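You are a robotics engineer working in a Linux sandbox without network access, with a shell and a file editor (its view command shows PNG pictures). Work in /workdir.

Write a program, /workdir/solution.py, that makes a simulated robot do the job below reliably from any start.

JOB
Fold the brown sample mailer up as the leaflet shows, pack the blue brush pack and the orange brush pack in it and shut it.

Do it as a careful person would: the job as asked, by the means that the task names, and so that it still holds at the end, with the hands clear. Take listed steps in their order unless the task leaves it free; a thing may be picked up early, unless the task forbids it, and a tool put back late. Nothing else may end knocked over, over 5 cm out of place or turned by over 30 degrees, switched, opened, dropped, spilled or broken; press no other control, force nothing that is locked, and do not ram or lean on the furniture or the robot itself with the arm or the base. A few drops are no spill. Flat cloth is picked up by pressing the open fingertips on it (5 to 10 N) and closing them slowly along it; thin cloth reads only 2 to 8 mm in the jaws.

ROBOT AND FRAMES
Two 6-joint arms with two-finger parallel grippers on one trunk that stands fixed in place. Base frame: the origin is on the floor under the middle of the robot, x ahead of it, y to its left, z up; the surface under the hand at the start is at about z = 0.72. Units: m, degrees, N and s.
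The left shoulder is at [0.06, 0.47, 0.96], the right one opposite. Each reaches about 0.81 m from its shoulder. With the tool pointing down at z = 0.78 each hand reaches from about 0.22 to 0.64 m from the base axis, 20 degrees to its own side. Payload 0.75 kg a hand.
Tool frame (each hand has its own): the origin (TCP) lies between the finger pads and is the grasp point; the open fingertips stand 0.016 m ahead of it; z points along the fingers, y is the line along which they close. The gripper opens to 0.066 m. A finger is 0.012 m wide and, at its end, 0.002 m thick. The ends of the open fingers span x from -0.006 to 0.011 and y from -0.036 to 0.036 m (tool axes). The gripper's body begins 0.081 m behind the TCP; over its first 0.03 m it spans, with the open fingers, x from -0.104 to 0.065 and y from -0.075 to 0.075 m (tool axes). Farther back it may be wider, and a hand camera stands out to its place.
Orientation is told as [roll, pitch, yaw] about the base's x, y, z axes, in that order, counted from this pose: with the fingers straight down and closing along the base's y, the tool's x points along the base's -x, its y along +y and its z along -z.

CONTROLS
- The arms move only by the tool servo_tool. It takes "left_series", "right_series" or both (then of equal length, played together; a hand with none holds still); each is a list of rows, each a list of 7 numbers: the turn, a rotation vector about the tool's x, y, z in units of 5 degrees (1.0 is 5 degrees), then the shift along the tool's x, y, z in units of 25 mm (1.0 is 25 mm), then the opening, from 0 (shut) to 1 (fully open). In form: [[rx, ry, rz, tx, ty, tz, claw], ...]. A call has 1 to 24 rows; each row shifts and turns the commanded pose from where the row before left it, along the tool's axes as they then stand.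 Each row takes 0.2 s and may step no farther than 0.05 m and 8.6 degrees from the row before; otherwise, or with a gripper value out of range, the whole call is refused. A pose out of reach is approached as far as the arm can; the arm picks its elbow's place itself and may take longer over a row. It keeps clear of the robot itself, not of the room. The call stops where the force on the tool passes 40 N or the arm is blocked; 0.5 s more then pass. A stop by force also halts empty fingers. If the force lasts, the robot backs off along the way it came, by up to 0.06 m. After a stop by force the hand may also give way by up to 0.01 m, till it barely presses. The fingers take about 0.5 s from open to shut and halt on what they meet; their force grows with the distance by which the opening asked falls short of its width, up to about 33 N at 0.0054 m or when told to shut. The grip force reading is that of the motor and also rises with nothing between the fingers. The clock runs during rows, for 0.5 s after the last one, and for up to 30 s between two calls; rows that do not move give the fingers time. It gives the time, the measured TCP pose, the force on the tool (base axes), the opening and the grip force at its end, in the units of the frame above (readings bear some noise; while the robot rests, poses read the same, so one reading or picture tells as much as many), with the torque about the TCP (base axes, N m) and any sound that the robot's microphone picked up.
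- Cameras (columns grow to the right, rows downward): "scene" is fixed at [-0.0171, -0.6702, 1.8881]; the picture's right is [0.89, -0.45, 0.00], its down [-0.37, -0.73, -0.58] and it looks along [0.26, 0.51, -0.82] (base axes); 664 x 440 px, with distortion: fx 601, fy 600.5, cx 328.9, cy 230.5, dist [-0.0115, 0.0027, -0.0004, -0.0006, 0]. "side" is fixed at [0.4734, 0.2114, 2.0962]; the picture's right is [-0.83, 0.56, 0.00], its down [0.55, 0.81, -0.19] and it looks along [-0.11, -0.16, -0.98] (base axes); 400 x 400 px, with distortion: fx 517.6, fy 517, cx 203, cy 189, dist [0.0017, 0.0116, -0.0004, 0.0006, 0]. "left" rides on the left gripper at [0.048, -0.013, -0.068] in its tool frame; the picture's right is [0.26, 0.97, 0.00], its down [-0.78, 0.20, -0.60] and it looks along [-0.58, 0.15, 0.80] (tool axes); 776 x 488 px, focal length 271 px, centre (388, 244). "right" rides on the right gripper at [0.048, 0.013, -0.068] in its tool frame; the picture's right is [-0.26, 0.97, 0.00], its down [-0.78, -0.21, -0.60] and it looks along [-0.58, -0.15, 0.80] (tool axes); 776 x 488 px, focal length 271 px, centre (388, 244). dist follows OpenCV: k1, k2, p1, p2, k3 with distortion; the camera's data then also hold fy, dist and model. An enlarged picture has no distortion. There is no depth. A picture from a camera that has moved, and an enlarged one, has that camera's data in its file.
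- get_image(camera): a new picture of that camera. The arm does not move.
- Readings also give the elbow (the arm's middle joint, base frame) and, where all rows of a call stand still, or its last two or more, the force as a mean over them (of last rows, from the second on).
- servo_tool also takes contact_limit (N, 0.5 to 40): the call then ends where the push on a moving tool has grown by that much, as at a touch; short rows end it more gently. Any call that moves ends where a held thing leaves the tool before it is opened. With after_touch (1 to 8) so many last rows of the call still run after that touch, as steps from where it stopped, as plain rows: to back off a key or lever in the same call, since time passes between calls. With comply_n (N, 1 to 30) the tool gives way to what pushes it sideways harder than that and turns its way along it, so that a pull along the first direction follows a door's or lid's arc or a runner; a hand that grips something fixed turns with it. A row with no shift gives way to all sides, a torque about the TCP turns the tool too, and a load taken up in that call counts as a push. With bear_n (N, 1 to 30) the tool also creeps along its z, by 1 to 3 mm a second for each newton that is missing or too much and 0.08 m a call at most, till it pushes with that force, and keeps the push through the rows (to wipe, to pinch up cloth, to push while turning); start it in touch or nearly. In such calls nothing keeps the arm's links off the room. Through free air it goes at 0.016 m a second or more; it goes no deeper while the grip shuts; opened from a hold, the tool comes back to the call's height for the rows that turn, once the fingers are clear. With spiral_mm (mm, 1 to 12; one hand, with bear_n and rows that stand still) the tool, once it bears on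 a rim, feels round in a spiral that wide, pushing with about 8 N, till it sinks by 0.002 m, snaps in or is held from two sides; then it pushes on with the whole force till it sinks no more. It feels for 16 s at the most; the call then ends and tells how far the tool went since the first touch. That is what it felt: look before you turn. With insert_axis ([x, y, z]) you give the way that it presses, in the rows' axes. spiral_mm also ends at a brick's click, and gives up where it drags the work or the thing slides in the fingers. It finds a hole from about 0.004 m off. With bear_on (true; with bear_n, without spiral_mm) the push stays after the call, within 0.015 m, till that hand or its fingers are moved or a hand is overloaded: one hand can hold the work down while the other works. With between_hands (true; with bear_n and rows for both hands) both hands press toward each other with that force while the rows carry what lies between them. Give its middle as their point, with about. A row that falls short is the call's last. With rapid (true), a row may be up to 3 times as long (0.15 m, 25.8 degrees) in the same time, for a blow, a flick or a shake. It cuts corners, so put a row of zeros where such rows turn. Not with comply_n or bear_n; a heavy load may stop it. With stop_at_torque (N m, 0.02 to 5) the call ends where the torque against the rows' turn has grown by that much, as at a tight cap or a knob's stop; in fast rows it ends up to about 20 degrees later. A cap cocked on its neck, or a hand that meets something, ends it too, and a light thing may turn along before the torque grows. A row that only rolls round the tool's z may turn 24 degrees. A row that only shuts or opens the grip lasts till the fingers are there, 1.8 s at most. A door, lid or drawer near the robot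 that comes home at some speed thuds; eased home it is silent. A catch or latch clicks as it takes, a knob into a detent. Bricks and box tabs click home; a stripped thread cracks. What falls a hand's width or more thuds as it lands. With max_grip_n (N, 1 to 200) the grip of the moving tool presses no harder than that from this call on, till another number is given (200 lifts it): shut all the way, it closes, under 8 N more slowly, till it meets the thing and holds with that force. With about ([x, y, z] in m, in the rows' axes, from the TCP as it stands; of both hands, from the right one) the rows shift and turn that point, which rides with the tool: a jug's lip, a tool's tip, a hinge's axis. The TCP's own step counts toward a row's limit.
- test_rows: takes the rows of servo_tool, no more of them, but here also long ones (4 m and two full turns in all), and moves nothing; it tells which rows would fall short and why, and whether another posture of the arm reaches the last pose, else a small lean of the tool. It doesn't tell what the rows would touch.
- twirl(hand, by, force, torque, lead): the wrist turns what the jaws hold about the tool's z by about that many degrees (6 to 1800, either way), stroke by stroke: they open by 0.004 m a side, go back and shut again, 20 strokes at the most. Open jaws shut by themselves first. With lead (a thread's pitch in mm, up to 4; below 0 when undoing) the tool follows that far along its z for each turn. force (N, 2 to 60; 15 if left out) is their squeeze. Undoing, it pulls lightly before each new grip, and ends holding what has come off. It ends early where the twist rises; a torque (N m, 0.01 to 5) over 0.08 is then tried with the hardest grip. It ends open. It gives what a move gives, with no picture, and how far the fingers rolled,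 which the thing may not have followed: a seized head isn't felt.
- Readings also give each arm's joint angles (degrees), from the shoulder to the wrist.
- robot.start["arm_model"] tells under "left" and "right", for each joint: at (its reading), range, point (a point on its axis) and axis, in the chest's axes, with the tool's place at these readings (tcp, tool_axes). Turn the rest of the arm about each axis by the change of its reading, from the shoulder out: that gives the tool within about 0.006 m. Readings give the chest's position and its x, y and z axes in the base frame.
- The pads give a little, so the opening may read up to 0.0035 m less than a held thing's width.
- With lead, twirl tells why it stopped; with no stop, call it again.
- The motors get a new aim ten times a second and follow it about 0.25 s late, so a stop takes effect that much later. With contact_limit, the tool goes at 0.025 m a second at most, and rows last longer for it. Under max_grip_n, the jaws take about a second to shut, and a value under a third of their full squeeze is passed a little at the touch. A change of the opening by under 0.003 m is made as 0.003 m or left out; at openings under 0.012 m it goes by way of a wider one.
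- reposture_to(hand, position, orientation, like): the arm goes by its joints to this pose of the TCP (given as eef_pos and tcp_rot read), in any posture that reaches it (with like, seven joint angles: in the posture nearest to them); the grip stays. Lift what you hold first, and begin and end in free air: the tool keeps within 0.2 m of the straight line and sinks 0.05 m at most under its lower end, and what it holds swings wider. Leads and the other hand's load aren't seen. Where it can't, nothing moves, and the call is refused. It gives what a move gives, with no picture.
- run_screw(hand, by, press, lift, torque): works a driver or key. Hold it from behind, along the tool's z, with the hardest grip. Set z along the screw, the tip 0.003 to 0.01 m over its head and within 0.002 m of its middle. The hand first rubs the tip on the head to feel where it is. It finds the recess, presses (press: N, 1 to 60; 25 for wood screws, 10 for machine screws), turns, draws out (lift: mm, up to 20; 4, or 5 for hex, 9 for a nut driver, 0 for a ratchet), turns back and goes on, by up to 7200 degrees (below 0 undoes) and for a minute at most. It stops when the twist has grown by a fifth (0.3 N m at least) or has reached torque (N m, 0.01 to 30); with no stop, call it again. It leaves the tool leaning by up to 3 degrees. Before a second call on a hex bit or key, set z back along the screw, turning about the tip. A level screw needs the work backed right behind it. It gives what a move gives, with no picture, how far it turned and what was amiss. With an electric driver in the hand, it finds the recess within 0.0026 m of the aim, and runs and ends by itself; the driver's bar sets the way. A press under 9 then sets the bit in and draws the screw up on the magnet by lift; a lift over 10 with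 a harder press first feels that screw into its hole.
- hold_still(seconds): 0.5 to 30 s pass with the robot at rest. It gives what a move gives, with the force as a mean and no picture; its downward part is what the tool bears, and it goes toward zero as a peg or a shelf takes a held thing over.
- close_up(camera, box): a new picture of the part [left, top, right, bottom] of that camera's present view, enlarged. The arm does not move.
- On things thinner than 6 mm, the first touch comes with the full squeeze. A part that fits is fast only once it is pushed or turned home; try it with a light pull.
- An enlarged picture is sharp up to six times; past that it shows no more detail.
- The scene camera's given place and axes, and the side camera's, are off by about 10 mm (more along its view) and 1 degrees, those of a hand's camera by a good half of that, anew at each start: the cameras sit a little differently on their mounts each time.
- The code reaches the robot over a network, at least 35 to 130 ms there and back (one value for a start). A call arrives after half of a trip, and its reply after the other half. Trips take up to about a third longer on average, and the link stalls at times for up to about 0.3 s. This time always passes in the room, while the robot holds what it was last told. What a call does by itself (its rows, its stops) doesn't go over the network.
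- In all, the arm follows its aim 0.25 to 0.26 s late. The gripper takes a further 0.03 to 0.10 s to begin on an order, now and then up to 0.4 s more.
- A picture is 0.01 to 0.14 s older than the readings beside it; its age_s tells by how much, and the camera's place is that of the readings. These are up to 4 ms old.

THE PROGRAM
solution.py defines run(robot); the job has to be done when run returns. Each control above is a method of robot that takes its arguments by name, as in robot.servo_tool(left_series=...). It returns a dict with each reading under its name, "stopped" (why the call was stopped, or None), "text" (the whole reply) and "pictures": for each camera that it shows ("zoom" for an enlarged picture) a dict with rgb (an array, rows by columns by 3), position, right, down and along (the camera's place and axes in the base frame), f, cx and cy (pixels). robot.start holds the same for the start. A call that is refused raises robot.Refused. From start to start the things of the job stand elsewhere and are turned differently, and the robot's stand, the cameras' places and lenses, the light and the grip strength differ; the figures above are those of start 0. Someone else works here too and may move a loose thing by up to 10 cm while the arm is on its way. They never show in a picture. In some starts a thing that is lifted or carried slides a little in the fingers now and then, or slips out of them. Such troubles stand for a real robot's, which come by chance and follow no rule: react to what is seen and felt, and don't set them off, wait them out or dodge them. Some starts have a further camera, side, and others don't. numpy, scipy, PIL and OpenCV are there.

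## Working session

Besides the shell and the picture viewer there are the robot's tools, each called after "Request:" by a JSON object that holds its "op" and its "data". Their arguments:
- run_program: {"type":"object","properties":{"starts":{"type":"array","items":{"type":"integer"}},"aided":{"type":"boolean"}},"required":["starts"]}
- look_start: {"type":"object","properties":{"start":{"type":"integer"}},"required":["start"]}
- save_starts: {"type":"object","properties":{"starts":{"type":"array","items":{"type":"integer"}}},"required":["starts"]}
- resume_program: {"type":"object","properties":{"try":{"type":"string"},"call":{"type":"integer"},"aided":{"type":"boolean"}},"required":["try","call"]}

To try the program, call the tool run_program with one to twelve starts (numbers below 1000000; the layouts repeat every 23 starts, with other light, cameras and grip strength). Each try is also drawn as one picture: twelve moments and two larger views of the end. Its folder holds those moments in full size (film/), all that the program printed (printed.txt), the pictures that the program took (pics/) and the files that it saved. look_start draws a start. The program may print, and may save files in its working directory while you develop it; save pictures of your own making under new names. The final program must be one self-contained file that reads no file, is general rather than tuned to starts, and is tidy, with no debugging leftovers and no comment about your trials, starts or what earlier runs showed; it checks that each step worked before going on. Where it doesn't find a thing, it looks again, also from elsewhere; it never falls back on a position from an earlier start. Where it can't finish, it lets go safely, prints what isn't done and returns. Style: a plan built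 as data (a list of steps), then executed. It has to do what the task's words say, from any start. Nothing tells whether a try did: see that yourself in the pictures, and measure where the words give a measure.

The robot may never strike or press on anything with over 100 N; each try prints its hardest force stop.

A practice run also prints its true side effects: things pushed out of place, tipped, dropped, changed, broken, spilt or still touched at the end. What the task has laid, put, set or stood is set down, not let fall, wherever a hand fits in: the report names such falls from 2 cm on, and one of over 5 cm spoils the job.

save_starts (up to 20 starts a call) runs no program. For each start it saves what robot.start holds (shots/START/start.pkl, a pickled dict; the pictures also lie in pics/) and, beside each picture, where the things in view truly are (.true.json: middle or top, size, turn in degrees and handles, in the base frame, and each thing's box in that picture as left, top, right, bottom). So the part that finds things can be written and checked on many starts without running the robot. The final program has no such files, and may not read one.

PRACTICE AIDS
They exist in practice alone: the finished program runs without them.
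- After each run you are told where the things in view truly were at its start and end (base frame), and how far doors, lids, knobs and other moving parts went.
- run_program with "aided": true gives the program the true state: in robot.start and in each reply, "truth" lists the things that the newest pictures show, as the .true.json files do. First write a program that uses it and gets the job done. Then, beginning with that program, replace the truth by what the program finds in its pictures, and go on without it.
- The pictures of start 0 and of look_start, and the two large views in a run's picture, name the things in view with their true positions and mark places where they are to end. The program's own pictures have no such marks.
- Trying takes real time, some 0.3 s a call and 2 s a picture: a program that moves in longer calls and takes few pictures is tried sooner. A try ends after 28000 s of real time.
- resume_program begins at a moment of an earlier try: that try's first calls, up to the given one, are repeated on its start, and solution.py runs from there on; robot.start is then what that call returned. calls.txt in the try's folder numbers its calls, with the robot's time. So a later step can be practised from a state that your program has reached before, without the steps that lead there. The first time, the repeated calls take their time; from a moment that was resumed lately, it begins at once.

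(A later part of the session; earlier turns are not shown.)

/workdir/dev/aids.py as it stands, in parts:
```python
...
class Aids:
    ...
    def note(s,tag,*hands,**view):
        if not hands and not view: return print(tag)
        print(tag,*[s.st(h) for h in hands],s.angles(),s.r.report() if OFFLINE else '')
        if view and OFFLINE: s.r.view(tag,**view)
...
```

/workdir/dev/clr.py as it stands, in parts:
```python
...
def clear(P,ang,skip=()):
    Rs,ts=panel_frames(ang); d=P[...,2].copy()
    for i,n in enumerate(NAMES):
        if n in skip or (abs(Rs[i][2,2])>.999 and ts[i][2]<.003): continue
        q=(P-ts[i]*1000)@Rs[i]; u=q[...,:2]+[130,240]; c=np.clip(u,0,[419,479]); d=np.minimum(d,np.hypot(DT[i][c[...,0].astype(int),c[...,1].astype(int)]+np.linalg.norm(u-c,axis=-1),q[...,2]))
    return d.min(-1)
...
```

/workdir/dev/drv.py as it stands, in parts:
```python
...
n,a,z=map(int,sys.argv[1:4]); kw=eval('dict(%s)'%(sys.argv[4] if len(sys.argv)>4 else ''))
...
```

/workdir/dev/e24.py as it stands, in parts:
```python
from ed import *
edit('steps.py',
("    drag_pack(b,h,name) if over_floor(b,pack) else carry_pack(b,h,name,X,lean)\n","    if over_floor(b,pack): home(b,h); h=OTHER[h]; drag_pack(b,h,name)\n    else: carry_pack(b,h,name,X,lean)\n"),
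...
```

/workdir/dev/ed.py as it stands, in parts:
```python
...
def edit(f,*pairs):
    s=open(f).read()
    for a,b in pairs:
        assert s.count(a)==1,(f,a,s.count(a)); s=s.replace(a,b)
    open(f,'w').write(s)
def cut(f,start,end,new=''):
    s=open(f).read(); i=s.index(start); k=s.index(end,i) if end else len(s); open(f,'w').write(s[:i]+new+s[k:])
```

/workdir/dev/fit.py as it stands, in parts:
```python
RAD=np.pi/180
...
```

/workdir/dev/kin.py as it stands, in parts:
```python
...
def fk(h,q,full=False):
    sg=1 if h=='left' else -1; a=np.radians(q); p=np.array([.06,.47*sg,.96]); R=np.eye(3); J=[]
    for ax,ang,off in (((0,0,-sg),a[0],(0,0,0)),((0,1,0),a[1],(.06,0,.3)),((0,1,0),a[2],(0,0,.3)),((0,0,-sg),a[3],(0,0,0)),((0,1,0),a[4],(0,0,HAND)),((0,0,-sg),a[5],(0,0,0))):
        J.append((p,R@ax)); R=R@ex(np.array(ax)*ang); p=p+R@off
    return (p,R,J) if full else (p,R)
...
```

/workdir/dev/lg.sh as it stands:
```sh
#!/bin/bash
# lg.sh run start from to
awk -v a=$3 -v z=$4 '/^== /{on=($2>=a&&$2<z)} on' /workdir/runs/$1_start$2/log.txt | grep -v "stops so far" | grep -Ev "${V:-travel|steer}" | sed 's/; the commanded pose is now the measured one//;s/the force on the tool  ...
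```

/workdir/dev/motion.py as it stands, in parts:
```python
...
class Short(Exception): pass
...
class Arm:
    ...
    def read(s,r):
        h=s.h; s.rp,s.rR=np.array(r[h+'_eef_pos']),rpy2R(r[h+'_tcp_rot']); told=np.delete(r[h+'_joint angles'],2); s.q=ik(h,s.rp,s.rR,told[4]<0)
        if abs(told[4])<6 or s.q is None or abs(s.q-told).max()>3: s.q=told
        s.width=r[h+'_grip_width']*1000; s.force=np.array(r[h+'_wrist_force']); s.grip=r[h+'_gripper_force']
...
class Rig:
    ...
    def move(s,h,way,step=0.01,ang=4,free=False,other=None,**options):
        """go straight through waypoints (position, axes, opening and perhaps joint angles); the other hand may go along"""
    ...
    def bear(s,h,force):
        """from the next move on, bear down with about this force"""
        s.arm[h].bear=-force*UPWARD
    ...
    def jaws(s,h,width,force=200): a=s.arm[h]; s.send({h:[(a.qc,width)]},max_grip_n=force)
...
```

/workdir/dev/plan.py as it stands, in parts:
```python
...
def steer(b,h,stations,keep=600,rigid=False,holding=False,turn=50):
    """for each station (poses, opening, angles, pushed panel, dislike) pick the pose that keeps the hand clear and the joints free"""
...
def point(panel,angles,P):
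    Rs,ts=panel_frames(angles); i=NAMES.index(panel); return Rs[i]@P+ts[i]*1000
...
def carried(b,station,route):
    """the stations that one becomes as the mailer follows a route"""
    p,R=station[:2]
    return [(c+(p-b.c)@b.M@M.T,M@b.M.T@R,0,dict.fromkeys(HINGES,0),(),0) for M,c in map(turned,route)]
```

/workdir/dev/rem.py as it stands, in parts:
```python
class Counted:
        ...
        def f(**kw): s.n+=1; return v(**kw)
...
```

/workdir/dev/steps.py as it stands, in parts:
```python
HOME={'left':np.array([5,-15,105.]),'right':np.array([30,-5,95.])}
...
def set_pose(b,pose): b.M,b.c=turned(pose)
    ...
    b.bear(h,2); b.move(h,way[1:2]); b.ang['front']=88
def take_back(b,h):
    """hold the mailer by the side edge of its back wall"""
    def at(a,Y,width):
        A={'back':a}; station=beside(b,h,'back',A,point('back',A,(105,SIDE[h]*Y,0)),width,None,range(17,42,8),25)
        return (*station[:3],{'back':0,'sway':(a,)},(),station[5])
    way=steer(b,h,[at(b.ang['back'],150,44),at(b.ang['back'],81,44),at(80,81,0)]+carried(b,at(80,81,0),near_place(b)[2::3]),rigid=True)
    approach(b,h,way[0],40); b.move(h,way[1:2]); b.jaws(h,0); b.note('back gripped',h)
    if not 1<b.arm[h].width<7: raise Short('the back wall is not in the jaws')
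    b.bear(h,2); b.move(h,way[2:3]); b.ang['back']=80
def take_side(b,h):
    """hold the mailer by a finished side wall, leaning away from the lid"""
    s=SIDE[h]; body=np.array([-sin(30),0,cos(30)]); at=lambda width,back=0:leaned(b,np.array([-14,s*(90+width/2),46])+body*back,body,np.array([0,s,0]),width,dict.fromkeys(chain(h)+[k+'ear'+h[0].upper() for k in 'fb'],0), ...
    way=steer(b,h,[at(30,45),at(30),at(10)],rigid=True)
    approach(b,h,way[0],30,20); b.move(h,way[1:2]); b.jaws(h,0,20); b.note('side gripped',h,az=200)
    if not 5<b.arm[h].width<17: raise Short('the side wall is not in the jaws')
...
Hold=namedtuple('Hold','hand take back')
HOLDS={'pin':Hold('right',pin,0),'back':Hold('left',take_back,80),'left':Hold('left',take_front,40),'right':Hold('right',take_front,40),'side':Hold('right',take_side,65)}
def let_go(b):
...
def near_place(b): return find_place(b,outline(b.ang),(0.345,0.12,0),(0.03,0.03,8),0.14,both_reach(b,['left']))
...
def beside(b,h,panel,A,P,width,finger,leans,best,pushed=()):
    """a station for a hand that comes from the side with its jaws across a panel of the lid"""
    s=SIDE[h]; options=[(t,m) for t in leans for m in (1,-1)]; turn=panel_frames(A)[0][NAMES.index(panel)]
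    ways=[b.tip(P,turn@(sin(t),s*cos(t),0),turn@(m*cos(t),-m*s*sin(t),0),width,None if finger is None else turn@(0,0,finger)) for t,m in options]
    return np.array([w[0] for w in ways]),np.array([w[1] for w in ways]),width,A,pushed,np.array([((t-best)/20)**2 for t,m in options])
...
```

```bash
cd /workdir/dev; echo 74; V="travel|hardest|steer" ./lg.sh 058 74 5 16 | grep -E "^==|wingR|Short|BAD" | cut -c1-175 | head -40; echo 84;  V="travel|hardest" ./lg.sh 058 84 18 30 | cut -c1-165 | grep -v "^shut[68]\|wing [io]"
```

```text
74
== 5 bring the mailer near 402.3 197 real 943
== 6 turn the right back ear in 433.6 212 real 1026
   Short Short stopped in row 6 (right hand):  40 N  [('turn_ear', 1021), ('move', 244), ('send', 228)]
stopped l[ 75 108  53] F[-1  3  2] w4 r[ 44 -70  29] F[0 0 2] w0 back=76 lid=4 bearL=12 wingL=3 bearR=96 wingR=41 |m [-4 35] -8 t1 
   look#232 v1 hit 0.95/218 moved [18 17  2] err [-0.6 -1.  -0.2] bearR 59-56 wingR 18-18 OFF 
   look#234 v2 hit 0.96/353 moved [18 18  2] err [-0.6 -0.8 -0.2] bearR 59-57 wingR 18-18 OFF 
   look#239 v1 hit 0.69/222 err [ 0.8 -3.3  0.3] bearR 59-57 wingR 18-18 OFF glance
back gripped l[65 81 55] F[3 0 0] w2 back=78 lid=1 bearL=2 wingL=1 topL=1 bearR=59 wingR=18 |m [1 1] 0 t0 
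   look#255 v1 hit 0.94/148 err [-0.5 -1.  -0.1] back 80+1 bearR 91-1 wingR 18-18 OFF 
== 7 turn the left back ear in 542.1 255 real 1353
   look#260 v1 hit 0.97/153 err [ 0.3 -1.9 -0. ] front 70-1 wingR 18-17 OFF 
   look#263 v1 hit 0.98/61 err [-0.1 -0.3 -0.2] wingR 18-17 OFF glance
   look#270 v1 hit 0.89/220 err [-0.2  0.   0.4] back 79-0 wingR 18-16 OFF 
   look#282 v1 hit 0.80/151 err [0.4 0.3 0.1] back 71+0 bearL 90+0 wingR 18-16 OFF 
== 8 turn the left front ear in 615.7 282 real 1558
   look#293 v1 hit 0.97/285 err [-1.2 -0.1  0.4] front 88+3 fearL 91-2 wingR 18-16 OFF 
== 9 turn the right front ear in 653.8 293 real 1663
   look#298 v1 hit 0.94/162 err [ 1.3 -0.2  1. ] front 76-0 wingR 18-16 OFF 
   look#302 v1 hit 1.00/50 err [ 0.4 -0.8  0.4] wingR 18-16 OFF glance
   look#309 v1 hit 0.92/326 err [ 0.  -0.9 -0. ] back 72-1 wingR 18-16 OFF 
   look#319 v1 hit 0.91/249 err [-1.3 -0.9 -0.3] front 87+1 fearR 88-1 wingR 18-15 OFF 
== 10 raise the right outer wall 716.8 319 real 1799
   look#330 v1 hit 0.98/214 err [-1.8  0.1  0.4] wingR 18-15 outerR 47-0 OFF 
== 11 draw the mailer near 746.0 330 real 1866
   look#335 v1 hit 0.78/179 err [-0.6 -1.  -0.7] back 73+0 wingR 18-14 OFF 
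== 12 raise the left outer wall 759.0 335 real 1905
   look#340 v1 hit 0.95/137 err [-0.6 -0.3 -0.8] front 76+2 wingR 18-14 OFF 
   look#343 v1 hit 0.95/59 err [-1.1  0.1 -0.4] wingR 18-13 OFF glance
   look#352 v1 hit 0.89/181 err [0.9 0.4 0.4] back 74-0 wingR 18-14 OFF 
   look#363 v1 hit 0.79/145 moved [ 4 -7 -1] err [ 0.8 -0.5  0.3] outerL 45+0 wingR 18-14 OFF 
== 13 roll the left wall in 817.5 363 real 2054
   look#376 v1 hit 0.80/210 err [ 1.3 -0.6 -0.3] back 87+0 wingR 18-14 OFF 
   look#394 v1 hit 0.87/175 err [ 0.5 -0.5 -0.3] outerL 90-1 topL 86+0 innerL 94+10 wingR 18-13 OFF 
   look#397 v2 hit 0.85/275 err [ 1.3  0.3 -0.2] outerL 90-1 topL 86-6 innerL 94+4 wingR 18-12 OFF 
== 14 roll the right wall in 898.7 397 real 2288
   look#402 v1 hit 0.83/259 err [2.1 2.1 0. ] front 88+0 wingR 18-12 OFF 
   look#407 v1 hit 1.00/53 err [ 1.8  0.  -0.6] wingR 18-12 OFF glance
side done r[ -9 -85 118] F[ 0  0 -1] w32 fearR=89 bearR=89 wingR=83 outerR=90 topR=87 innerR=93 |m [3 4] 2 t1 
   look#431 v1 hit 0.66/138 err [-1.5 -4.7 -0.5] wingR 83-68 outerR 90+3 topR 87-5 innerR 93+6 OFF 
== 15 make room for packing 972.5 431 real 2460
84
== 18 pack the orange brush pack 948.8 432 real 2399
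   look#436 v1 hit 1.00/224 err [ 2.4 -1.4 -0.6] back 89-1 lid -1+1 bearL 90+7 bearR 89+8 OFF 
   orange at [ 165. -241.   13.] tilt 0  0.92 err [ 4. -3. -0.] yaw -0.6 true tilt 0
   orange at [ 165. -238.   13.] tilt 0  0.82 err [ 4. -1. -0.] yaw -0.3 true tilt 0
   steer 92 (31,170,-26) (28,-112,97) (28,-112,97)
   orange at [ 165. -237.   13.] tilt 0  0.95 err [4. 0. 0.] yaw -0.6 true tilt 0
pack gripped r[ 126 -218   15] F[-1 -2  2] w37  |m [-2  1] 1 t0 
   look#450 v1 hit 0.84/38 BAD err [ 1.2 -1.9 -0. ] bearL 90+7 bearR 89+8 OFF glance
pack down r[ -3 -36  36] F[ 0 -3  8] w37 lid=-3 |m [-3  1] 1 t0 
pack in r[-20 -39 116] F[ 0  0 -2] w46 lid=-2 |m [-14  -4] 3 t0 
   look#457 v1 hit 0.98/161 moved [-11  -5   3] err [ 3.  -1.9 -0. ] bearL 90+7 bearR 89+8 OFF 
   orange at [-2. 14. 13.] tilt 0  0.93 err [ 2.  6. -9.] yaw -0.3 true tilt 39
   orange at [-2.  6. 21.] tilt 31  0.82 err [ 2. -2. -1.] yaw -0.3 true tilt 39
== 19 fold the tuck flap 1009.4 463 real 2504
   look#467 v1 hit 0.95/239 err [ 1.3 -1.2  0.4] front 89+0 bearL 89+7 bearR 89+8 OFF 
   steer 39 (36,91,89)
   look#470 v1 hit 1.00/42 err [ 2.2 -0.9  0.2] bearL 89+7 bearR 89+8 OFF glance
front gripped l[-52  52  51] F[-1  4  4] w2  |m [-2  1] 1 t0 
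   look#476 v1 hit 0.98/143 err [ 1.4 -1.4 -0.7] back 89-1 bearL 89+7 bearR 89+8 OFF 
   steer 30 (74,-90,88) (78,-101,156) (92,-106,164) (84,-105,163)
flap gripped r[ 56 -58 192] F[-3 -3  1] w2 lid=-2 tuck=2 |m [-2  2] 1 t1 
flap folded r[ 20 -57 153] F[-2  0  2] w2 lid=5 tuck=109 |m [-2  3] 1 t0 
flap done r[  20 -119  208] F[ 3  1 -2] w30 lid=1 tuck=63 |m [-3  4] 1 t1 
   look#492 v1 hit 0.98/242 err [ 1.7 -2.6 -0.8] lid 1+2 tuck 63-1 bearL 90+7 bearR 89+8 OFF 
== 20 fold the right wing 1065.4 492 real 2630
   steer 2 (74,-90,-86) (74,-92,-66) (74,-91,-73) (74,-90,-86) (74,-90,-86)
wing done r[  44 -148  163] F[ 3  3 -2] w66 lid=-1 wingR=95 |m [-2  4] 1 t0 
   look#504 v1 hit 0.98/96 err [ 0.9 -2.5 -0.6] lid -1+2 bearL 90+7 bearR 89+8 wingR 95-3 OFF 
== 21 fold the left wing 1093.7 504 real 2701
   look#511 v1 hit 0.99/172 err [ 1.  -0.4 -0.8] front 89+0 bearL 90+7 bearR 89+8 OFF 
   steer 49 (18,-180,180)
   look#514 v1 hit 1.00/133 err [ 0.8 -1.2 -0.8] bearL 90+7 bearR 89+8 OFF glance
side gripped r[-12 -89  47] F[-2 -5  2] w9 innerR=96 |m [-1  2] -0 t0 
  ! right hand out of reach, approached as far as the arm can: row 1 (row 1: the arm would meet the robot's body; short by 0.003 m and 0.0 degrees)
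   Short Short out of reach [('hold_by', 1006), ('bear_down', 990), ('move', 244), ('send', 228)]
stopped l[204 175 481] F[-1 -1  0] w30 r[-12 -89  47] F[-1 -1 11] w9  |m [-1  2] -0 t0 
  stopped: out of reach
   look#528 v1 hit 0.93/257 err [ 2.1 -0.5  0.1] bearL 90+7 wingL 1+4 bearR 90+8 OFF 
   look#530 v2 hit 0.91/421 err [2.  0.2 0.1] bearL 90+7 wingL 1+1 bearR 90+8 OFF 
   look#536 v1 hit 0.99/166 err [1.1 0.6 0.2] front 89+0 bearL 90+7 bearR 90+8 OFF 
   steer 48 (18,-180,180)
   look#539 v1 hit 0.99/137 err [ 0.7 -1.   0. ] bearL 90+7 bearR 90+8 OFF glance
side gripped r[-13 -89  45] F[-2 -4  0] w9  |m [0 2] -0 t0 
  ! right hand out of reach, approached as far as the arm can: row 1 (row 1: the arm would meet the robot's body; short by 0.003 m and 0.0 degrees)
   Short Short out of reach [('hold_by', 1006), ('bear_down', 990), ('move', 244), ('send', 228)]
stopped l[245 315 485] F[-1  1  1] w66 r[-12 -89  45] F[ 0 -2  8] w9  |m [0 2] -0 t0 
  stopped: out of reach
   look#553 v1 hit 0.99/178 err [ 0.7  0.2 -0. ] bearL 90+7 wingL 1+1 bearR 90+8 OFF 
   look#555 v2 hit 0.99/359 err [0.4 0.3 0.2] bearL 90+7 wingL 1+1 bearR 90+8 OFF 
   look#557 v1 hit 1.00/174 err [ 0.5 -0.   0.1] front 89+0 bearL 90+7 bearR 90+8 OFF 
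   steer 47 (18,180,180)
   look#560 v1 hit 0.99/141 err [ 0.  -1.6 -0. ] bearL 90+7 bearR 90+8 OFF glance
side gripped r[-12 -89  45] F[-2 -5  1] w9  |m [0 2] -0 t0 
   look#566 v1 hit 0.91/227 err [ 1.3 -1.4  0.3] back 90-2 bearL 90+7 bearR 90+8 OFF 
   steer 22 (90,90,-0) (90,90,180) (90,90,-180) (90,90,-0) (90,90,-0)
wing done l[ 50 150 151] F[ 2 -1 -3] w66 lid=-1 wingL=99 |m [0 1] 1 t0 
   look#578 v1 hit 0.97/112 err [ 1.2  0.  -0.5] lid -1+3 bearL 90+7 wingL 99-3 bearR 90+8 OFF 
== 22 shut the lid 1225.4 578 real 2952
   look#585 v1 hit 0.92/203 err [ 2.1  0.2 -0.9] lid -1+2 tuck 62-1 bearL 90+7 bearR 90+8 OFF 
   steer 46 (72,57,139) (70,69,142) (61,91,88) (60,112,54) (53,93,85)
   look#588 v1 hit 0.99/163 err [ 1.6 -0.5 -1.1] bearL 90+7 bearR 90+8 OFF glance
vee l[ 41  45 157] F[ 2 -1  1] w56 lid=1 tuck=66 innerR=95 |m [-4  0] 1 t0 
  ! stopped in row 9 (left hand): the held thing left the tool
shut10 l[-22  41  88] F[ 2 -3  2] w36 lid=66 tuck=112 wingL=100 |m [ 8 -2] 1 t0 
shut12 l[-35  44  88] F[ 2  4 19] w66 lid=68 tuck=105 wingL=97 |m [7 0] 1 t0 
shut14 l[-34  38  90] F[-5 15 35] w66 lid=69 wingL=93 |m [ 8 -3] 2 t0 
pressed l[-38  45  78] F[ 0 -1  3] w66 lid=82 tuck=97 wingL=90 |m [ 8 -3] 2 t0 
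shut l[-38  45 136] F[ 0  1 -3] w66 lid=84 tuck=95 |m [ 8 -3] 2 t0 
   look#604 v1 hit 1.00/270 moved [ 9 -3  1] err [ 1.  -0.2 -0.8] lid 84+4 tuck 95-4 bearL 90+7 wingL 90+9 bearR 90+8 OFF 
   look#606 v2 hit 0.99/419 moved [ 8 -2  1] err [ 0.5  0.2 -0.8] lid 84+1 tuck 95-4 bearL 90+7 wingL 90+9 bearR 90+8 OFF 
later l[-25  -3 111] F[-3  2  1] w66  |m [-1  0] 1 t0 
end 1285.8 607 real 3063
```

```bash
cd /workdir/dev; for s in 70 71 72 74 77 79 82 84 89; do echo "-- $s"; V="travel|hardest|look|stopped|Short" ./lg.sh 058 $s 5 8 | grep -E "carried|steer|ear in|start" | sed 's/ F\[[^]]*\]//;s/ w[0-9]* / /' | awk '/carried/{print $3,$4,$5,$6; next} /steer/{if(NF>5)print; next} {print}' | cut -c1-150 | head -7; done
```

```text
-- 70
[ 0.34 0.13 -2.
== 6 turn the right back ear in 376.3 170 real 885
   steer 15 (48,-78,99) (48,-94,106) (40,-144,88) (32,-158,43) (32,-158,43) (32,-158,43)
start r[  84 -158   49]  |m [ 1 -1] 1 t1 
ear in r[ 36 -55  30] bearL=3 bearR=166 |m [-4  2] -2 t1 
== 7 turn the left back ear in 414.5 183 real 1006
   steer 52 (40,54,108) (48,78,148) (48,110,-174) (32,135,-157) (40,126,144) (48,125,90)
-- 71
[0.345 0.24 0. ]
== 6 turn the right back ear in 410.6 205 real 963
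   steer 50 (56,-101,47) (56,-101,47) (56,-101,47) (64,-107,45) (64,-107,45) (64,-107,45)
start r[  84 -159   48]  |m [1 1] -0 t0 
ear in r[ 35 -57  30] bearL=2 bearR=159 |m [-2  3] -1 t0 
== 7 turn the left back ear in 449.0 219 real 1091
   steer 50 (48,47,110) (48,78,148) (48,110,-174) (32,135,-157) (40,126,144) (48,125,90)
-- 72
[0.34 0.23 0. ]
== 6 turn the right back ear in 426.6 213 real 987
   steer 36 (56,-86,105) (48,-110,111) (48,-125,63) (64,-107,45) (64,-107,45) (64,-107,45)
start r[  85 -159   47]  |m [0 0] 1 t0 
ear in r[ 36 -57  27] bearL=2 bearR=162 |m [-4  3] -1 t0 
== 7 turn the left back ear in 464.1 226 real 1113
   steer 45 (48,47,110) (48,78,148) (48,110,-174) (32,135,-157) (40,126,144) (48,125,90)
-- 74
[ 0.35 0.15 -10.001]
== 6 turn the right back ear in 433.6 212 real 1026
   steer 19 (48,-94,50) (40,-126,62) (40,-126,62) (40,-126,36) (40,-144,41) (40,-144,41)
start r[  85 -158   49]  |m [0 0] 1 t1 
   steer 21 (48,-110,55) (40,-126,86) (40,-126,141) (40,-126,156) (32,-135,157) (32,-135,157)
start r[  83 -157   49] back=80 |m [1 1] 0 t0 
ear in r[ 38 -56  31] bearR=157 |m [2 1] 0 t0 
-- 77
[0.365 0.12 0. ]
== 6 turn the right back ear in 378.7 179 real 946
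   steer 17 (48,-78,99) (48,-94,106) (40,-144,66) (32,-158,43) (32,-158,43) (32,-158,43)
start r[  85 -159   48] bearL=-1 |m [-2  0] -1 t1 
ear in r[ 40 -56  32] back=78 bearL=4 bearR=171 |m [-6  2] -3 t1 
== 7 turn the left back ear in 414.0 192 real 1063
   steer 43 (48,63,129) (48,78,148) (48,110,-174) (32,135,-157) (40,126,144) (48,125,90)
-- 79
[0.345 0.12 0. ]
== 6 turn the right back ear in 391.3 186 real 900
   steer 12 (56,-86,156) (56,-101,136) (48,-110,146) (40,-126,156) (32,-135,157) (32,-135,157)
start r[  83 -158   49]  |m [ 0 -1] 0 t1 
ear in r[ 37 -56  31] back=78 bearL=6 bearR=172 |m [-7  4] -5 t0 
== 7 turn the left back ear in 427.3 198 real 1014
-- 82
[0.345 0.12 0. ]
== 6 turn the right back ear in 374.9 183 real 866
   steer 12 (56,-86,70) (56,-86,70) (56,-86,70) (64,-107,45) (64,-107,45) (64,-107,45)
start r[  84 -159   48]  |m [ 0 -2] -0 t1 
ear in r[ 38 -56  32] bearL=2 bearR=165 |m [-4  1] -2 t1 
== 7 turn the left back ear in 416.1 198 real 994
   steer 51 (48,63,129) (48,78,148) (48,125,-170) (40,126,144) (40,126,144) (40,126,94)
-- 84
[ 0.335 0.12 -2.
== 6 turn the right back ear in 382.6 186 real 951
   steer 22 (48,-78,99) (48,-94,106) (40,-126,86) (40,-144,66) (32,-158,43) (32,-158,43)
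start r[  84 -159   48]  |m [-1  1] 0 t0 
ear in r[ 36 -57  30] bearL=4 bearR=168 |m [-6  4] -3 t0 
== 7 turn the left back ear in 419.6 199 real 1072
   steer 48 (48,63,129) (48,78,148) (48,110,-174) (32,135,-157) (40,126,144) (48,125,90)
-- 89
[0.34 0.12 0. ]
== 6 turn the right back ear in 409.3 197 real 986
   steer 17 (48,-78,99) (48,-94,106) (56,-86,105) (64,-107,45) (64,-107,45) (64,-107,45)
start r[  85 -158   49] bearL=-2 |m [0 0] 0 t0 
ear in r[ 41 -66  24] back=79 bearL=14 wingL=5 bearR=32 wingR=-4 |m [-18  21] -12 t0 
   steer 10 (56,-101,136) (48,-110,131) (32,-158,155) (32,-158,155) (32,-158,155) (24,-166,138)
start r[  84 -159   48] bearL=4 |m [ 2 -1] 1 t0 
```

```bash
cd /workdir/dev; cat drv.py; wc sim.py; cat track.py
```

```text
import sys,os,traceback,time
import sim
for _f in ('lib0','kin','model','motion','plan','see','look','fit','track','packs','steps','aids'): exec(compile(open(f'/workdir/dev/{_f}.py').read(),_f,'exec'))
OFFLINE=True; EYES=os.environ.get('E'); CK=os.environ.get('CK','/tmp/ck'+'e'*bool(EYES)); EVENT=None
for _f in ['off']*(not EYES)+os.environ.get('X','').split(): exec(compile(open(f'/workdir/dev/{_f}.py').read(),_f,'exec'))
n,a,z=map(int,sys.argv[1:4]); kw=eval('dict(%s)'%(sys.argv[4] if len(sys.argv)>4 else ''))
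r=sim.Robot(n,**kw); b=Rig(r); os.makedirs(CK,exist_ok=True); t0=time.time(); r.event=EVENT
if a:
    st,d=pickle.load(open(f'{CK}/{n}_{a}.pkl','rb')); r.restore(st); b.__dict__.update(d); b.seen=state_of(b)
try:
    for i in range(a,min(z,len(PLAN))):
        b.tag=i; print('==',i,PLAN[i].what,'t=%.0f calls=%d real %.0f'%(r.d.time,r.calls,time.time()-t0),flush=True); assert attempt(b,PLAN[i]),'gave up'
        if not os.environ.get('NOSAVE'): pickle.dump((r.state(),{k:v for k,v in b.__dict__.items() if k!='r'}),open(f'{CK}/{n}_{i+1}.pkl','wb'))
except Exception: print(traceback.format_exc(limit=-4)); b.note('fail',*HANDS,az=200)
if r.frames: r.frames=r.frames[-16:]; r.sheet()
  204  1302 19784 sim.py
def visible_edges(view,pose,angles):
    """the cut edges that this view shows against other parts of the mailer"""
    Rs,ts=panel_frames(angles); M,c=turned(pose); W=board_points(pose,angles,S_PANEL,S_POINT)
    return view.free(W)&(S_HINGE<0)&~hidden((W-c)@M,(view.p-c)@M,Rs,ts,S_PANEL,0.004)
def preview(b,h,q):
    """a small empty view from these joint angles, with what the robot would hide"""
    a=b.arm[h]; view=View(dict(rgb=np.zeros((163,259,3),np.uint8),f=271/3,cx=388/3,cy=244/3),*a.camera(q))
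    for P in arm_parts(a,q)[:4]+arm_parts(b.arm[OTHER[h]]): view.fill(view.blind,P,1)
    return view
def best_view(b,h,wanted,known,used):
    """the joint angles from which a picture tells most about the mailer's place and the wanted hinges"""
    a=b.arm[h]; x=state_of(b); pose,angles=unpack(x); points=lambda x:board_points(*unpack(x),S_PANEL,S_POINT); W=points(x)
    moves=np.stack([points(x+d)-W for d in np.eye(len(x))*0.1],1)/0.1; ahead=board_points(pose,angles,S_PANEL,S_POINT+S_DIR*0.001)
    targets=[b.c+UPWARD*0.03]+[W[S_PANEL==NAMES.index(n)].mean(0) for n in wanted]
    Q=viewpoints(b,h,targets,(0.16,0.2,0.25,0.3),400); Q=Q[(gaps(b,h,Q,66)>28)&np.all([np.abs(Q-q).max(1)>18 for q in [np.full(6,999)]+used],axis=0)][:140]; care=np.array([1,1,2]+[0.3*(n in wanted) for n in HINGES])**2; options=[]
    for q in Q:
        view=preview(b,h,q); uv=view.pixels(W); along=view.pixels(ahead)-uv; size=np.linalg.norm(along,axis=1)[:,None]+1e-9; normal=along[:,::-1]*[1,-1]/size
        mask=silhouette(view,pose,angles); outer=np.minimum(view.at(mask,uv+2.5*normal),view.at(mask,uv-2.5*normal))<0.3
        weight=visible_edges(view,pose,angles)*np.where(outer,1,0.3)*np.sqrt(np.minimum(size[:,0]/0.4,1))
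        turns=np.stack([np.cross(d,W-view.p)*0.003 for d in np.eye(3)]+[W*0+d*0.0007 for d in np.eye(3)],1)
        J=((view.pixels(W[:,None]+0.1*np.concatenate([moves,turns],1))-uv[:,None])*normal[:,None]).sum(-1)*10*weight[:,None]
        info=J.T@J+block_diag(known,np.eye(6)); spread=np.linalg.inv(info)[:-6,:-6]
        options.append(np.sqrt(care@np.diag(spread))+0.0012*np.abs((q-a.qg)*[2,2,2,1,1,1]).max())
    if not options: raise Short('the %s camera finds no viewpoint'%h)
    return Q[np.argmin(options)]
def gaze(b,h,P,distances,earlier=()):
    """take a picture from where the hand's camera looks down on most of these points, away from earlier views"""
    a=b.arm[h]; Q=viewpoints(b,h,[P.mean(0)],distances,600); Q=Q[gaps(b,h,Q,66)>(30 if a.shots else 50)][:200]; worth=[]
    for q in Q:
        view=preview(b,h,q); apart=min([np.linalg.norm(view.p-v.p) for v in earlier]+[0.15])
        worth.append(100*view.shows(P,pose_of(b),b.ang).mean()+40*unit(view.p-P.mean(0))[2]+200*apart-0.04*np.abs((q-a.qg)*[2,2,2,1,1,1]).max())
    for q in Q[np.argsort(worth)[::-1][:4]]:
        try: travel(b,h,q,66)
        except Short: continue
        return snap(b,h)
    raise Short('the %s camera finds no viewpoint'%h)
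def patch(centre,half,height=TABLE):
    """a grid of points round a place"""
    return block(*[c+np.linspace(-r,r,7) for c,r in zip(centre,half)],[height])
def latched_hinges(b): return [k+h[0].upper() for h in b.latched for k in ('outer','top','inner','fear','bear')]+['front','back']*bool(b.latched)
def spreads(b,wanted=()):
    """how far the state may lie from the expected one"""
    loose=dict(back=7,front=4,bearL=5,bearR=5)
    return np.r_[6,6,3,[1 if n in latched_hinges(b) else 10 if n in wanted else loose.get(n,3) for n in HINGES]]
def look(b,h,*wanted,views=1):
    """take pictures till the mailer's place and the wanted hinges are known"""
    prior,spread=state_of(b),spreads(b,wanted); known=np.diag(1/spread**2); seen,used=[],[]; b.want(*wanted)
    free=sorted((n for n in HINGES if n not in latched_hinges(b)),key=lambda n:n not in wanted); before=np.r_[prior[:3],b.seen[3:]]; found=False
    limits=np.r_[1.5,1.5,0.8,[2.2 if n in wanted and n in free and not n.startswith(('top','inner','lid')) else 99 for n in HINGES]]
    for _ in range(views+3):
        used.append(best_view(b,h,wanted,known,used))
        try: travel(b,h,used[-1],66)
        except Short: continue
        seen.append(snap(b,h)); fit=Fit(seen,prior,spread); x=fit.solve(free,before,*[b.seen]*found)
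        if not fit.good:
            seen.append(gaze(b,h,patch(b.c,(0.18,0.22),TABLE+0.04),(0.4,0.46,0.52),seen)); spread[:3]=60,60,20
            fit=Fit(seen,prior,spread); x=fit.search(free,before)
        b.verdict(fit,x,wanted)
        if not fit.good: continue
        pose,b.ang=unpack(x); set_pose(b,pose); b.seen=x[:19]; known=np.linalg.inv(fit.vague); found=True
        if len(seen)>=views and (np.diag(fit.vague)<limits**2).all(): break
    if not found: raise Short('the mailer is not to be seen')
def glance(b,h):
    """make sure, from where the hand is, that the mailer is still in its place"""
    b.want('glance'); prior=state_of(b); fit=Fit([snap(b,h)],prior,spreads(b)); x=fit.solve(()); b.verdict(fit,x,())
    if len(fit.hits)>40 and (fit.hits.mean()<0.5 or (abs(x[:3]-prior[:3])>[6,8,4]).any()): raise Short('the mailer has been moved')
```

```bash
cd /workdir/dev; for s in 71 89; do V="travel|hardest|look" ./lg.sh 058 $s 1 2 | grep -B5 -A2 "Short" | cut -c1-170 | head -9; done; grep -B6 -A3 "Short" /tmp/out/22.txt | head -24 | cut -c1-190;  grep -B3 -A2 "Short" /tmp/out/2.txt | head -8 | cut -c1-190; grep -h "out of reach" ../runs/058_start84/log.txt | head -1
```

```text
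crimp l[-57  42   3] F[-9  1 20] w3 front=84 |m [-5  0] 0 t0 
pinched l[-56  42   3] F[-11   0  20] w2 front=90 |m [-5  0] 0 t0 
carried to [ 0.34  0.24 -2.  ] l[-48  45   3] F[-1  3  7] w2 front=88 |m [3 2] 0 t0 
   steer 10 (0,-180,-90) (0,-180,-90) (10,-0,-90)
  ! stopped in row 3 (left hand):  40 N 
   Short Short stopped in row 3 (left hand):  40 N  [('front_wall', 904), ('move', 244), ('send', 228)]
stopped l[-53  43   3] F[-5  1 12] w33 r[ 164 -513  382] F[0 0 0] w66 front=60 |m [10  1] 0 t0 
  stopped: stopped in row 3 (left hand):  40 N 
back l[-83  42   3] F[0 1 6] w65 front=38 |m [0 0] -0 t0 
crimp l[-82  42   3] F[-5  0 13] w58  |m [-1 -1] -0 t0 
crimp l[-79  42   4] F[-6  0 16] w50  |m [-4 -1] -0 t0 
crimp l[-76  42   4] F[-8 -1 18] w42 front=45 |m [-5 -1] -0 t0 
  ! stopped in row 3 (left hand):  40 N 
   Short Short stopped in row 3 (left hand):  40 N  [('front_wall', 899), ('crimp', 881), ('move', 244), ('send', 228)]
stopped l[-71  42   3] F[-4 -1 12] w34 r[  75 -449  425] F[1 0 0] w66 front=54 |m [-4 -1] -0 t0 
  stopped: stopped in row 3 (left hand):  40 N 
crimp l[-55  42   3] F[-3  0 10] w8 front=81 |m [-1  0] 0 t0 L.tipp>front:7 L.finm>front:2 L.tipp>floor:11
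crimp l[-52  43   3] F[-6 -2 11] w3 front=90 |m [0 0] 0 t0 L.tipp>floor:24 L.tipp>front:29 L.tipm>front:13
pinched l[-51  43   3] F[-2  0 10] w3  |m [0 0] 0 t0 L.tipp>floor:24 L.tipp>front:30 L.tipm>front:19
carried to [  0.32    0.2   -12.001] l[-50  45   3] F[0 3 3] w3  |m [2 2] 0 t0 L.tipp>floor:30 L.tipp>front:29 L.tipm>front:17
   steer 381 (0,-180,90) (8,90,90) (10,0,90)
  ! stopped: force
   Short Short force [('front_wall', 126), ('move', 97), ('send', 81)]
stopped l[-41  45   6] F[-4  5 20] w18 r[ 127 -486  329] F[0 0 0] w66 front=58 |m [7 3] 1 t0 L.tipp>floor:22 L.tipp>front:17 L.tipm>front:16 L.tipm>table:42
  stopped: force
  ! stopped: force
  while backing off: force
   Short RuntimeError left meets the body [('back_off', 420), ('<lambda>', 418), ('move', 97), ('send', 73), ('servo_tool', 139), ('solve', 128)]
stopped l[-31  46  12] F[-6 11 42] w41 r[ 127 -486  329] F[0 0 0] w66 front=57 |m [7 3] 1 t0 L.tipm>table:42 L.tipm>front:0
  stopped: left meets the body
   Short RuntimeError left meets the body [('back_off', 420), ('<lambda>', 417), ('jaws', 118), ('send', 73), ('servo_tool', 139), ('solve', 128)]
stopped l[-31  46  12] F[-6 11 42] w41 r[ 127 -486  329] F[0 0 0] w66  |m [7 3] 1 t0 
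  stopped: left meets the body
   Short RuntimeError left meets the body [('back_off', 420), ('<lambda>', 417), ('jaws', 118), ('send', 73), ('servo_tool', 139), ('solve', 128)]
stopped l[-31  46  12] F[-6 11 42] w41 r[ 127 -486  329] F[0 0 0] w66  |m [7 3] 1 t0 
  stopped: left meets the body
   Short RuntimeError left meets the body [('back_off', 420), ('<lambda>', 417), ('jaws', 118), ('send', 73), ('servo_tool', 139), ('solve', 128)]
stopped l[-31  46  12] F[-6 11 42] w41 r[ 127 -486  329] F[0 0 0] w66  |m [7 3] 1 t0 
  stopped: left meets the body
Traceback (most recent call last):
pressed l[-79   0   1] F[ 0  0 18] w60  |m [0 0] 0 t0 L.tipm>floor:18
  ! stopped: force
   Short Short force [('front_wall', 120), ('lever', 84), ('jaws', 118), ('send', 81)]
stopped l[-77   0   1] F[-5  0 35] w55 r[ 219 -552  329] F[0 0 0] w66  |m [0 0] 0 t0 L.tipp>table:29 L.tipm>floor:19 L.tipp>front:19
  stopped: force
  ! right hand out of reach, approached as far as the arm can: row 1 (row 1: the arm would meet the robot's body; short by 0.003 m and 0.0 degrees)
```

```bash
cd /workdir/dev; cat packs.py | sed -n 30,70p; cat off.py; cat ed.py f.sh
```

```text
        spread=np.array([20,20,1,1,4 if roll else 1,20]); x=np.zeros(6)
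        def pose(x):
            axes=flat@ex([0,0,x[5]*RAD])@ex([x[3]*RAD,0,0])@ex([0,(roll+x[4])*RAD,0])
            return Pack(np.array([*rough.centre[:2],TABLE+(foot+abs(axes[2,::2])@half[::2])/1000])+x[:3]/1000,axes,half)
        for scale in (10,3,1.5):
            rims=[P[v.shows(at(pose(x),P),pose_of(b),b.ang)] for v in views for P in [top_rim(half)]]
            if min(map(len,rims))<20: break
            misfits=lambda x:[outline_misfit(v,m,pose(x),P) for v,m,P in zip(views,maps,rims)]
            x=least_squares(lambda u:np.r_[0.6*np.arctan(np.concatenate(misfits(u-100))/scale/2),(u-100)/spread],x+100,diff_step=1e-3,max_nfev=25).x-100
        else:
            worth=min(np.exp(-r**2/18).mean() for r in misfits(x))-0.003*((x/spread)[2:5]**2).sum()-dislike
            if worth>best[0]: best=worth,pose(x)
    return best
def over_floor(b,pack): return (abs((pack.centre-b.c)@b.M)[:2]<[0.05,0.085]).all()
def upright(axes): return ex([0,0,np.arctan2(-axes[0,1],axes[1,1])])
def locate_pack(b,h,name,near):
    """look for a pack near a place, then all over the table, and from two sides once it is seen"""
    places=[(near,(0.1,0.1)),(b.tray,(0.2,0.25)),(b.c,(0.05,0.08)),((b.c+b.tray)/2,(0.2,0.25)),(b.c,(0.2,0.25))]; seen=[]; b.want(name)
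    for centre,half in places:
        seen.append(gaze(b,h,patch(centre,half,TABLE+0.02),np.array([0.17,0.22,0.28])+half[1]*0.8,seen)); views=seen[-1:]
        worth,pack=max([fit_pack(b,views,name,rough) for rough in rough_packs(views[0],name)],key=lambda fit:fit[0],default=(0,None)); b.found(name,pack,worth)
        for _ in range(2*(worth>0.3)):
            views=[views[-1],gaze(b,h,pack.centre+(pack_corners(pack)-pack.centre)*1.15,(0.18,0.22,0.26),views)]; worth,pack=fit_pack(b,views,name,pack); b.found(name,pack,worth)
            if worth>0.45: b.packs[name]=pack; return pack
    raise Short('the %s is not to be seen'%name)
def tray_in(view):
    """the best place for the black tray in a view, the share that matches and the share in view"""
    P=block(np.arange(0.3,0.62,0.01),np.arange(-0.35,0.05,0.01),[TABLE]); table=np.percentile(view.at(view.shade,view.pixels(P[view.free(P)])),70)
    packs=cv2.dilate(sum(view.colour.values()),np.ones((9,9))); mask=np.where(packs>0,1.3,view.shade<table-0.4)
    return locate(view,mask,[np.array([(-85,-95),(85,-95),(85,95),(-85,95)])],TABLE+0.006,(0.47,-0.2),0.2,np.radians(np.arange(-90,90,3)))
def locate_tray(b):
    """find the black tray with the right hand's camera"""
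    seen=[]; b.want('tray')
    for _ in range(4):
        seen.append(gaze(b,'right',patch(b.tray,(0.16,0.18)),(0.38,0.44,0.5),seen)); pose,match,share=tray_in(seen[-1]); b.note('   tray %s %.2f %.2f'%(pose,match,share))
        if match>0.7:
            b.tray=pose
            if share>0.75: return
    raise Short('the tray is not to be seen')
"""truth instead of pictures, for quick offline checks"""
def look(b,h,*wanted,views=1):
    x=b.truth(); pose,b.ang=unpack(x); set_pose(b,pose); b.seen=x
def glance(b,h): pass
def snap(b,h): return None
def true_pack(b,name):
    B=b.r.d.body(name.split()[0]); return Pack(B.xpos.copy(),B.xmat.reshape(3,3)@ex([0,0,np.pi/2]),FLAT)
def fit_pack(b,views,name,rough): return 1,true_pack(b,name)
def locate_pack(b,h,name,near): b.packs[name]=true_pack(b,name); b.found(name,b.packs[name]); return b.packs[name]
def survey(b):
    for h in HANDS: b.swing(h,np.r_[HOME[h],0,90,45]); b.jaws(h,66)
    look(b,0); t=b.T['black sample tray']; b.tray=np.array([*t['centre'][:2],np.radians(t['yaw'])]); note_room(b)
PLAN[0]=PLAN[0]._replace(act=survey)
import re
def edit(f,*pairs):
    s=open(f).read()
    for a,b in pairs:
        assert s.count(a)==1,(f,a,s.count(a)); s=s.replace(a,b)
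    open(f,'w').write(s)
def cut(f,start,end,new=''):
    s=open(f).read(); i=s.index(start); k=s.index(end,i) if end else len(s); open(f,'w').write(s[:i]+new+s[k:])
#!/bin/bash
# f.sh layout from to : run offline, condensed
python3 drv.py $1 $2 $3 "mu_f=0.9,mu_c=0.7,mu_t=0.8" > /tmp/o$1.txt 2>&1; grep -v "travel" /tmp/o$1.txt | sed 's/[LR].tip[pm]>front:[0-9]* *//g' | cut -c1-${W:-200}
```

```bash
cd /workdir/dev; mkdir -p bak4; cp *.py bak4/; python3 - <<'E'
from ed import *
cut('steps.py','def take_back(b,h):','def take_side(b,h):','''def lid_grip(b,h,back,Y,width):
    """a station for holding the lid by its side, just above the back wall"""
    A={'back':back,'lid':0}; station=beside(b,h,'lid',A,point('lid',A,(130,SIDE[h]*Y,0)),width,None,range(1,42,8),15)
    return (*station[:3],{'back':0,'lid':0,'sway':(back,)},(),station[5])
def take_lid(b,h):
    """hold the mailer by its upright lid, clear of where it may be carried"""
    start=b.ang['back']+b.ang['lid']; grip=lid_grip(b,h,80,60,0)
    way=steer(b,h,[lid_grip(b,h,start,150,44),lid_grip(b,h,start,60,44),grip]+carried(b,grip,near_place(b)[2::3]*(b.target is None and not b.placed)),rigid=True)
    approach(b,h,way[0],40); b.move(h,way[1:2],step=0.015); b.jaws(h,0); b.note('lid gripped',h)
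    if not 1<b.arm[h].width<7: raise Short('the lid is not in the jaws')
    b.bear(h,2); b.move(h,way[2:3]); b.ang['back']=80-b.ang['lid']
''')
edit('steps.py',("+carried(b,grip,near_place(b)[2::3]*(b.target is None and not b.placed))",""))
E
cat > cost.py <<'E'
import sys,os
sys.argv=['drv.py','0','0','0']; exec(open('drv.py').read())
class Done(Exception): pass
rec={}
def steered(b,h,stations,way,cost): rec['c']=cost; rec['way']=way
Rig.steered=steered
def approach(b,h,*a): raise Done()
def dry(f,*a):
    rec.clear()
    try: f(b,*a)
    except Done: return rec['c']
    except Short: return np.nan
def park(h): a=b.arm[h]; a.qg=np.r_[HOME[h],0,90,45.]; a.goal=fk(h,a.qg); a.claw=66
def held(h,k):
    if 'way' in rec: w=rec['way'][k]; a=b.arm[h]; a.goal=w[:2]; a.qg=w[3]; a.claw=0
b.tray=np.array([0.5,-0.4,0]); b.span=0.2,0.6
def setup(pose,**A):
    set_pose(b,pose); b.ang={**dict.fromkeys(HINGES,0),**A}; park('left'); park('right')
E
cat > c1.py <<'E'
exec(open('cost.py').read())
for yaw in (0,-10):
  print('yaw',yaw,' lidL earRb | lidR earLb | frontR earLf | frontL earRf')
  for x in (0.33,0.36,0.39):
    for y in (0.12,0.18,0.22,0.25):
        out=[]
        for h,take,wall,A in (('left',take_lid,'back',{}),('right',take_lid,'back',dict(bearR=91)),('right',take_front,'front',dict(bearR=91,bearL=91)),('left',take_front,'front',dict(bearR=91,bearL=91,fearL=91))):
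            setup((x,y,yaw*RAD),front=71,back=80,**A); b.holder='back'; c=dry(take,h); held(h,2 if take is take_lid else 1)
            if wall=='front': b.ang['front']=88
            out+=[c,dry(turn_ear,OTHER[h],wall)]
        print(x,y,*['%4.0f'%c for c in out],flush=True)
E
time python3 c1.py
```

```text
Traceback (most recent call last):
  File "/workdir/dev/c1.py", line 1, in <module>
    exec(open('cost.py').read())
    ~~~~^^^^^^^^^^^^^^^^^^^^^^^^
  File "<string>", line 2, in <module>
  File "<string>", line 3, in <module>
  File "steps", line 216, in <module>
NameError: name 'take_back' is not defined. Did you mean: 'traceback'?

real	0m1.253s
user	0m1.135s
sys	0m0.158s
```

```bash
cd /workdir/dev; sed -i "s/'back':Hold('left',take_back,80)/'back':Hold('left',take_lid,80)/" steps.py; time python3 c1.py
```

```text
yaw 0  lidL earRb | lidR earLb | frontR earLf | frontL earRf
0.33 0.12   11   12   15   14   11   10   15    9
0.33 0.18   11   14   28   14   14   10   14   10
0.33 0.22   11   21   60   13  nan   10   14   15
0.33 0.25   11   45  nan   13  nan   10   14   30
0.36 0.12   11   12   21   14    1    8    4    7
0.36 0.18   11   16   45   14    2    9    5   10
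0.36 0.22   11   32  nan   13    7    8    5   18
0.36 0.25   11  nan  nan   13   20    8    5   46
0.39 0.12   11   13   30   14    1    7    4    8
0.39 0.18   11   21  nan   13    3    7    5   11
0.39 0.22   11   65  nan   13   11    7    5   26
0.39 0.25   12  nan  nan   13  nan    6    5   70
yaw -10  lidL earRb | lidR earLb | frontR earLf | frontL earRf
0.33 0.12   11   12   12   13  nan    7    6   22
0.33 0.18   11   13   17   13  nan    7    7   22
0.33 0.22   11   16   26   13  nan    7    7   25
0.33 0.25   12   29   44   12  nan    7    8   37
0.36 0.12   12   11   13   13    7    6    4   11
0.36 0.18   12   14   21   13   10    6    5   12
0.36 0.22   13   21   41   13   13    6    6   17
0.36 0.25   14   43   67   12  nan    5    6   38
0.39 0.12   16   12   16   12    3    6    4    7
0.39 0.18   16   14   29   12    5    6    5   11
0.39 0.22   18   30   63   12   11    5    5   22
0.39 0.25   19  nan  nan   12  nan    5    5   57
real	9m3.674s
user	10m44.427s
sys	0m36.081s
```

```bash
cd /workdir/dev; grep -n "def placed\|def turned\|def block" -A2 see.py fit.py | cut -c1-200; grep -n "reaches\|both_reach\|find_place\|holder" steps.py | cut -c1-60 | tr '\n' ';' | cut -c1-1500
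```

```text
see.py:5:def block(xs,ys,zs): return np.array([(x,y,z) for x in xs for y in ys for z in zs],float)
see.py-6-def finger_parts(width):
see.py-7-    """convex parts of both fingers (mm, tool frame)"""
--
see.py:74:def placed(P,pose): return P@ex([0,0,pose[2]])[:2,:2].T+pose[:2]
see.py:75:def turned(pose): return ex([0,0,pose[2]]),np.array([*pose[:2],TABLE])
see.py-76-OUTLINES=[np.array(PANELS[n][3],float) for n in NAMES]
see.py-77-def board_points(pose,angles,panels,P):
12:    if not b.holder: glance(b,h);30:def find_place(b,P,best,scale,front,suits=lambda pose:Tru;118:    b.span=b.span[0],max(b.span[1],placed(outline({}),po;174:def reaches(b,h,stations,pose):;177:def both_reach(b,tipping=()):;183:    return lambda pose:all(reaches(b,h,grip,pose) for h,;219:    h,_,back=HOLDS[b.holder]; b.bear(h,0);222:    if b.holder in HANDS and not b.latched: b.ang['front;223:    home(b,h); b.holder=None;224:def hold_by(b,holder):;226:    if b.holder and (b.holder!=holder or holder!='pin' a;227:    if b.holder==holder: return;228:    h,take,_=HOLDS[holder]; home(b,OTHER[h]);229:    if holder in ('pin','back'): take(b,h); b.holder=hol;230:    look(b,h,'front'); take(b,h); b.holder=holder; bear_;231:def near_place(b): return find_place(b,outline(b.ang),(0;237:    s=SIDE[h]; e=1 if wall=='back' else -1; panel=wall[0;262:    """carry the mailer, its flap raised, to where the o;263:    grips=both_reach(b,['right']); last=[wall_jaws(b,OTH;264:    carry(b,h,find_place(b,P,(0.34,0.05,4),(0.02,0.04,8);267:    carry(b,h,find_place(b,outline(b.ang,0.008),(0.345,0;418:    for h in sorted(HANDS,key=lambda h:bool(b.holder) an;424:    b.holder=b.load=None;425:Step=namedtuple('Step','what act args holder hinges done;429:def ear_step(h,wall,holder):;430:    ear=wall[0]+'ear'+h[0].upper(); return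 Step('turn th;458:            hold_by(b,step.holder);459:            if step.args and not step.holder: home(b,OTH;
```

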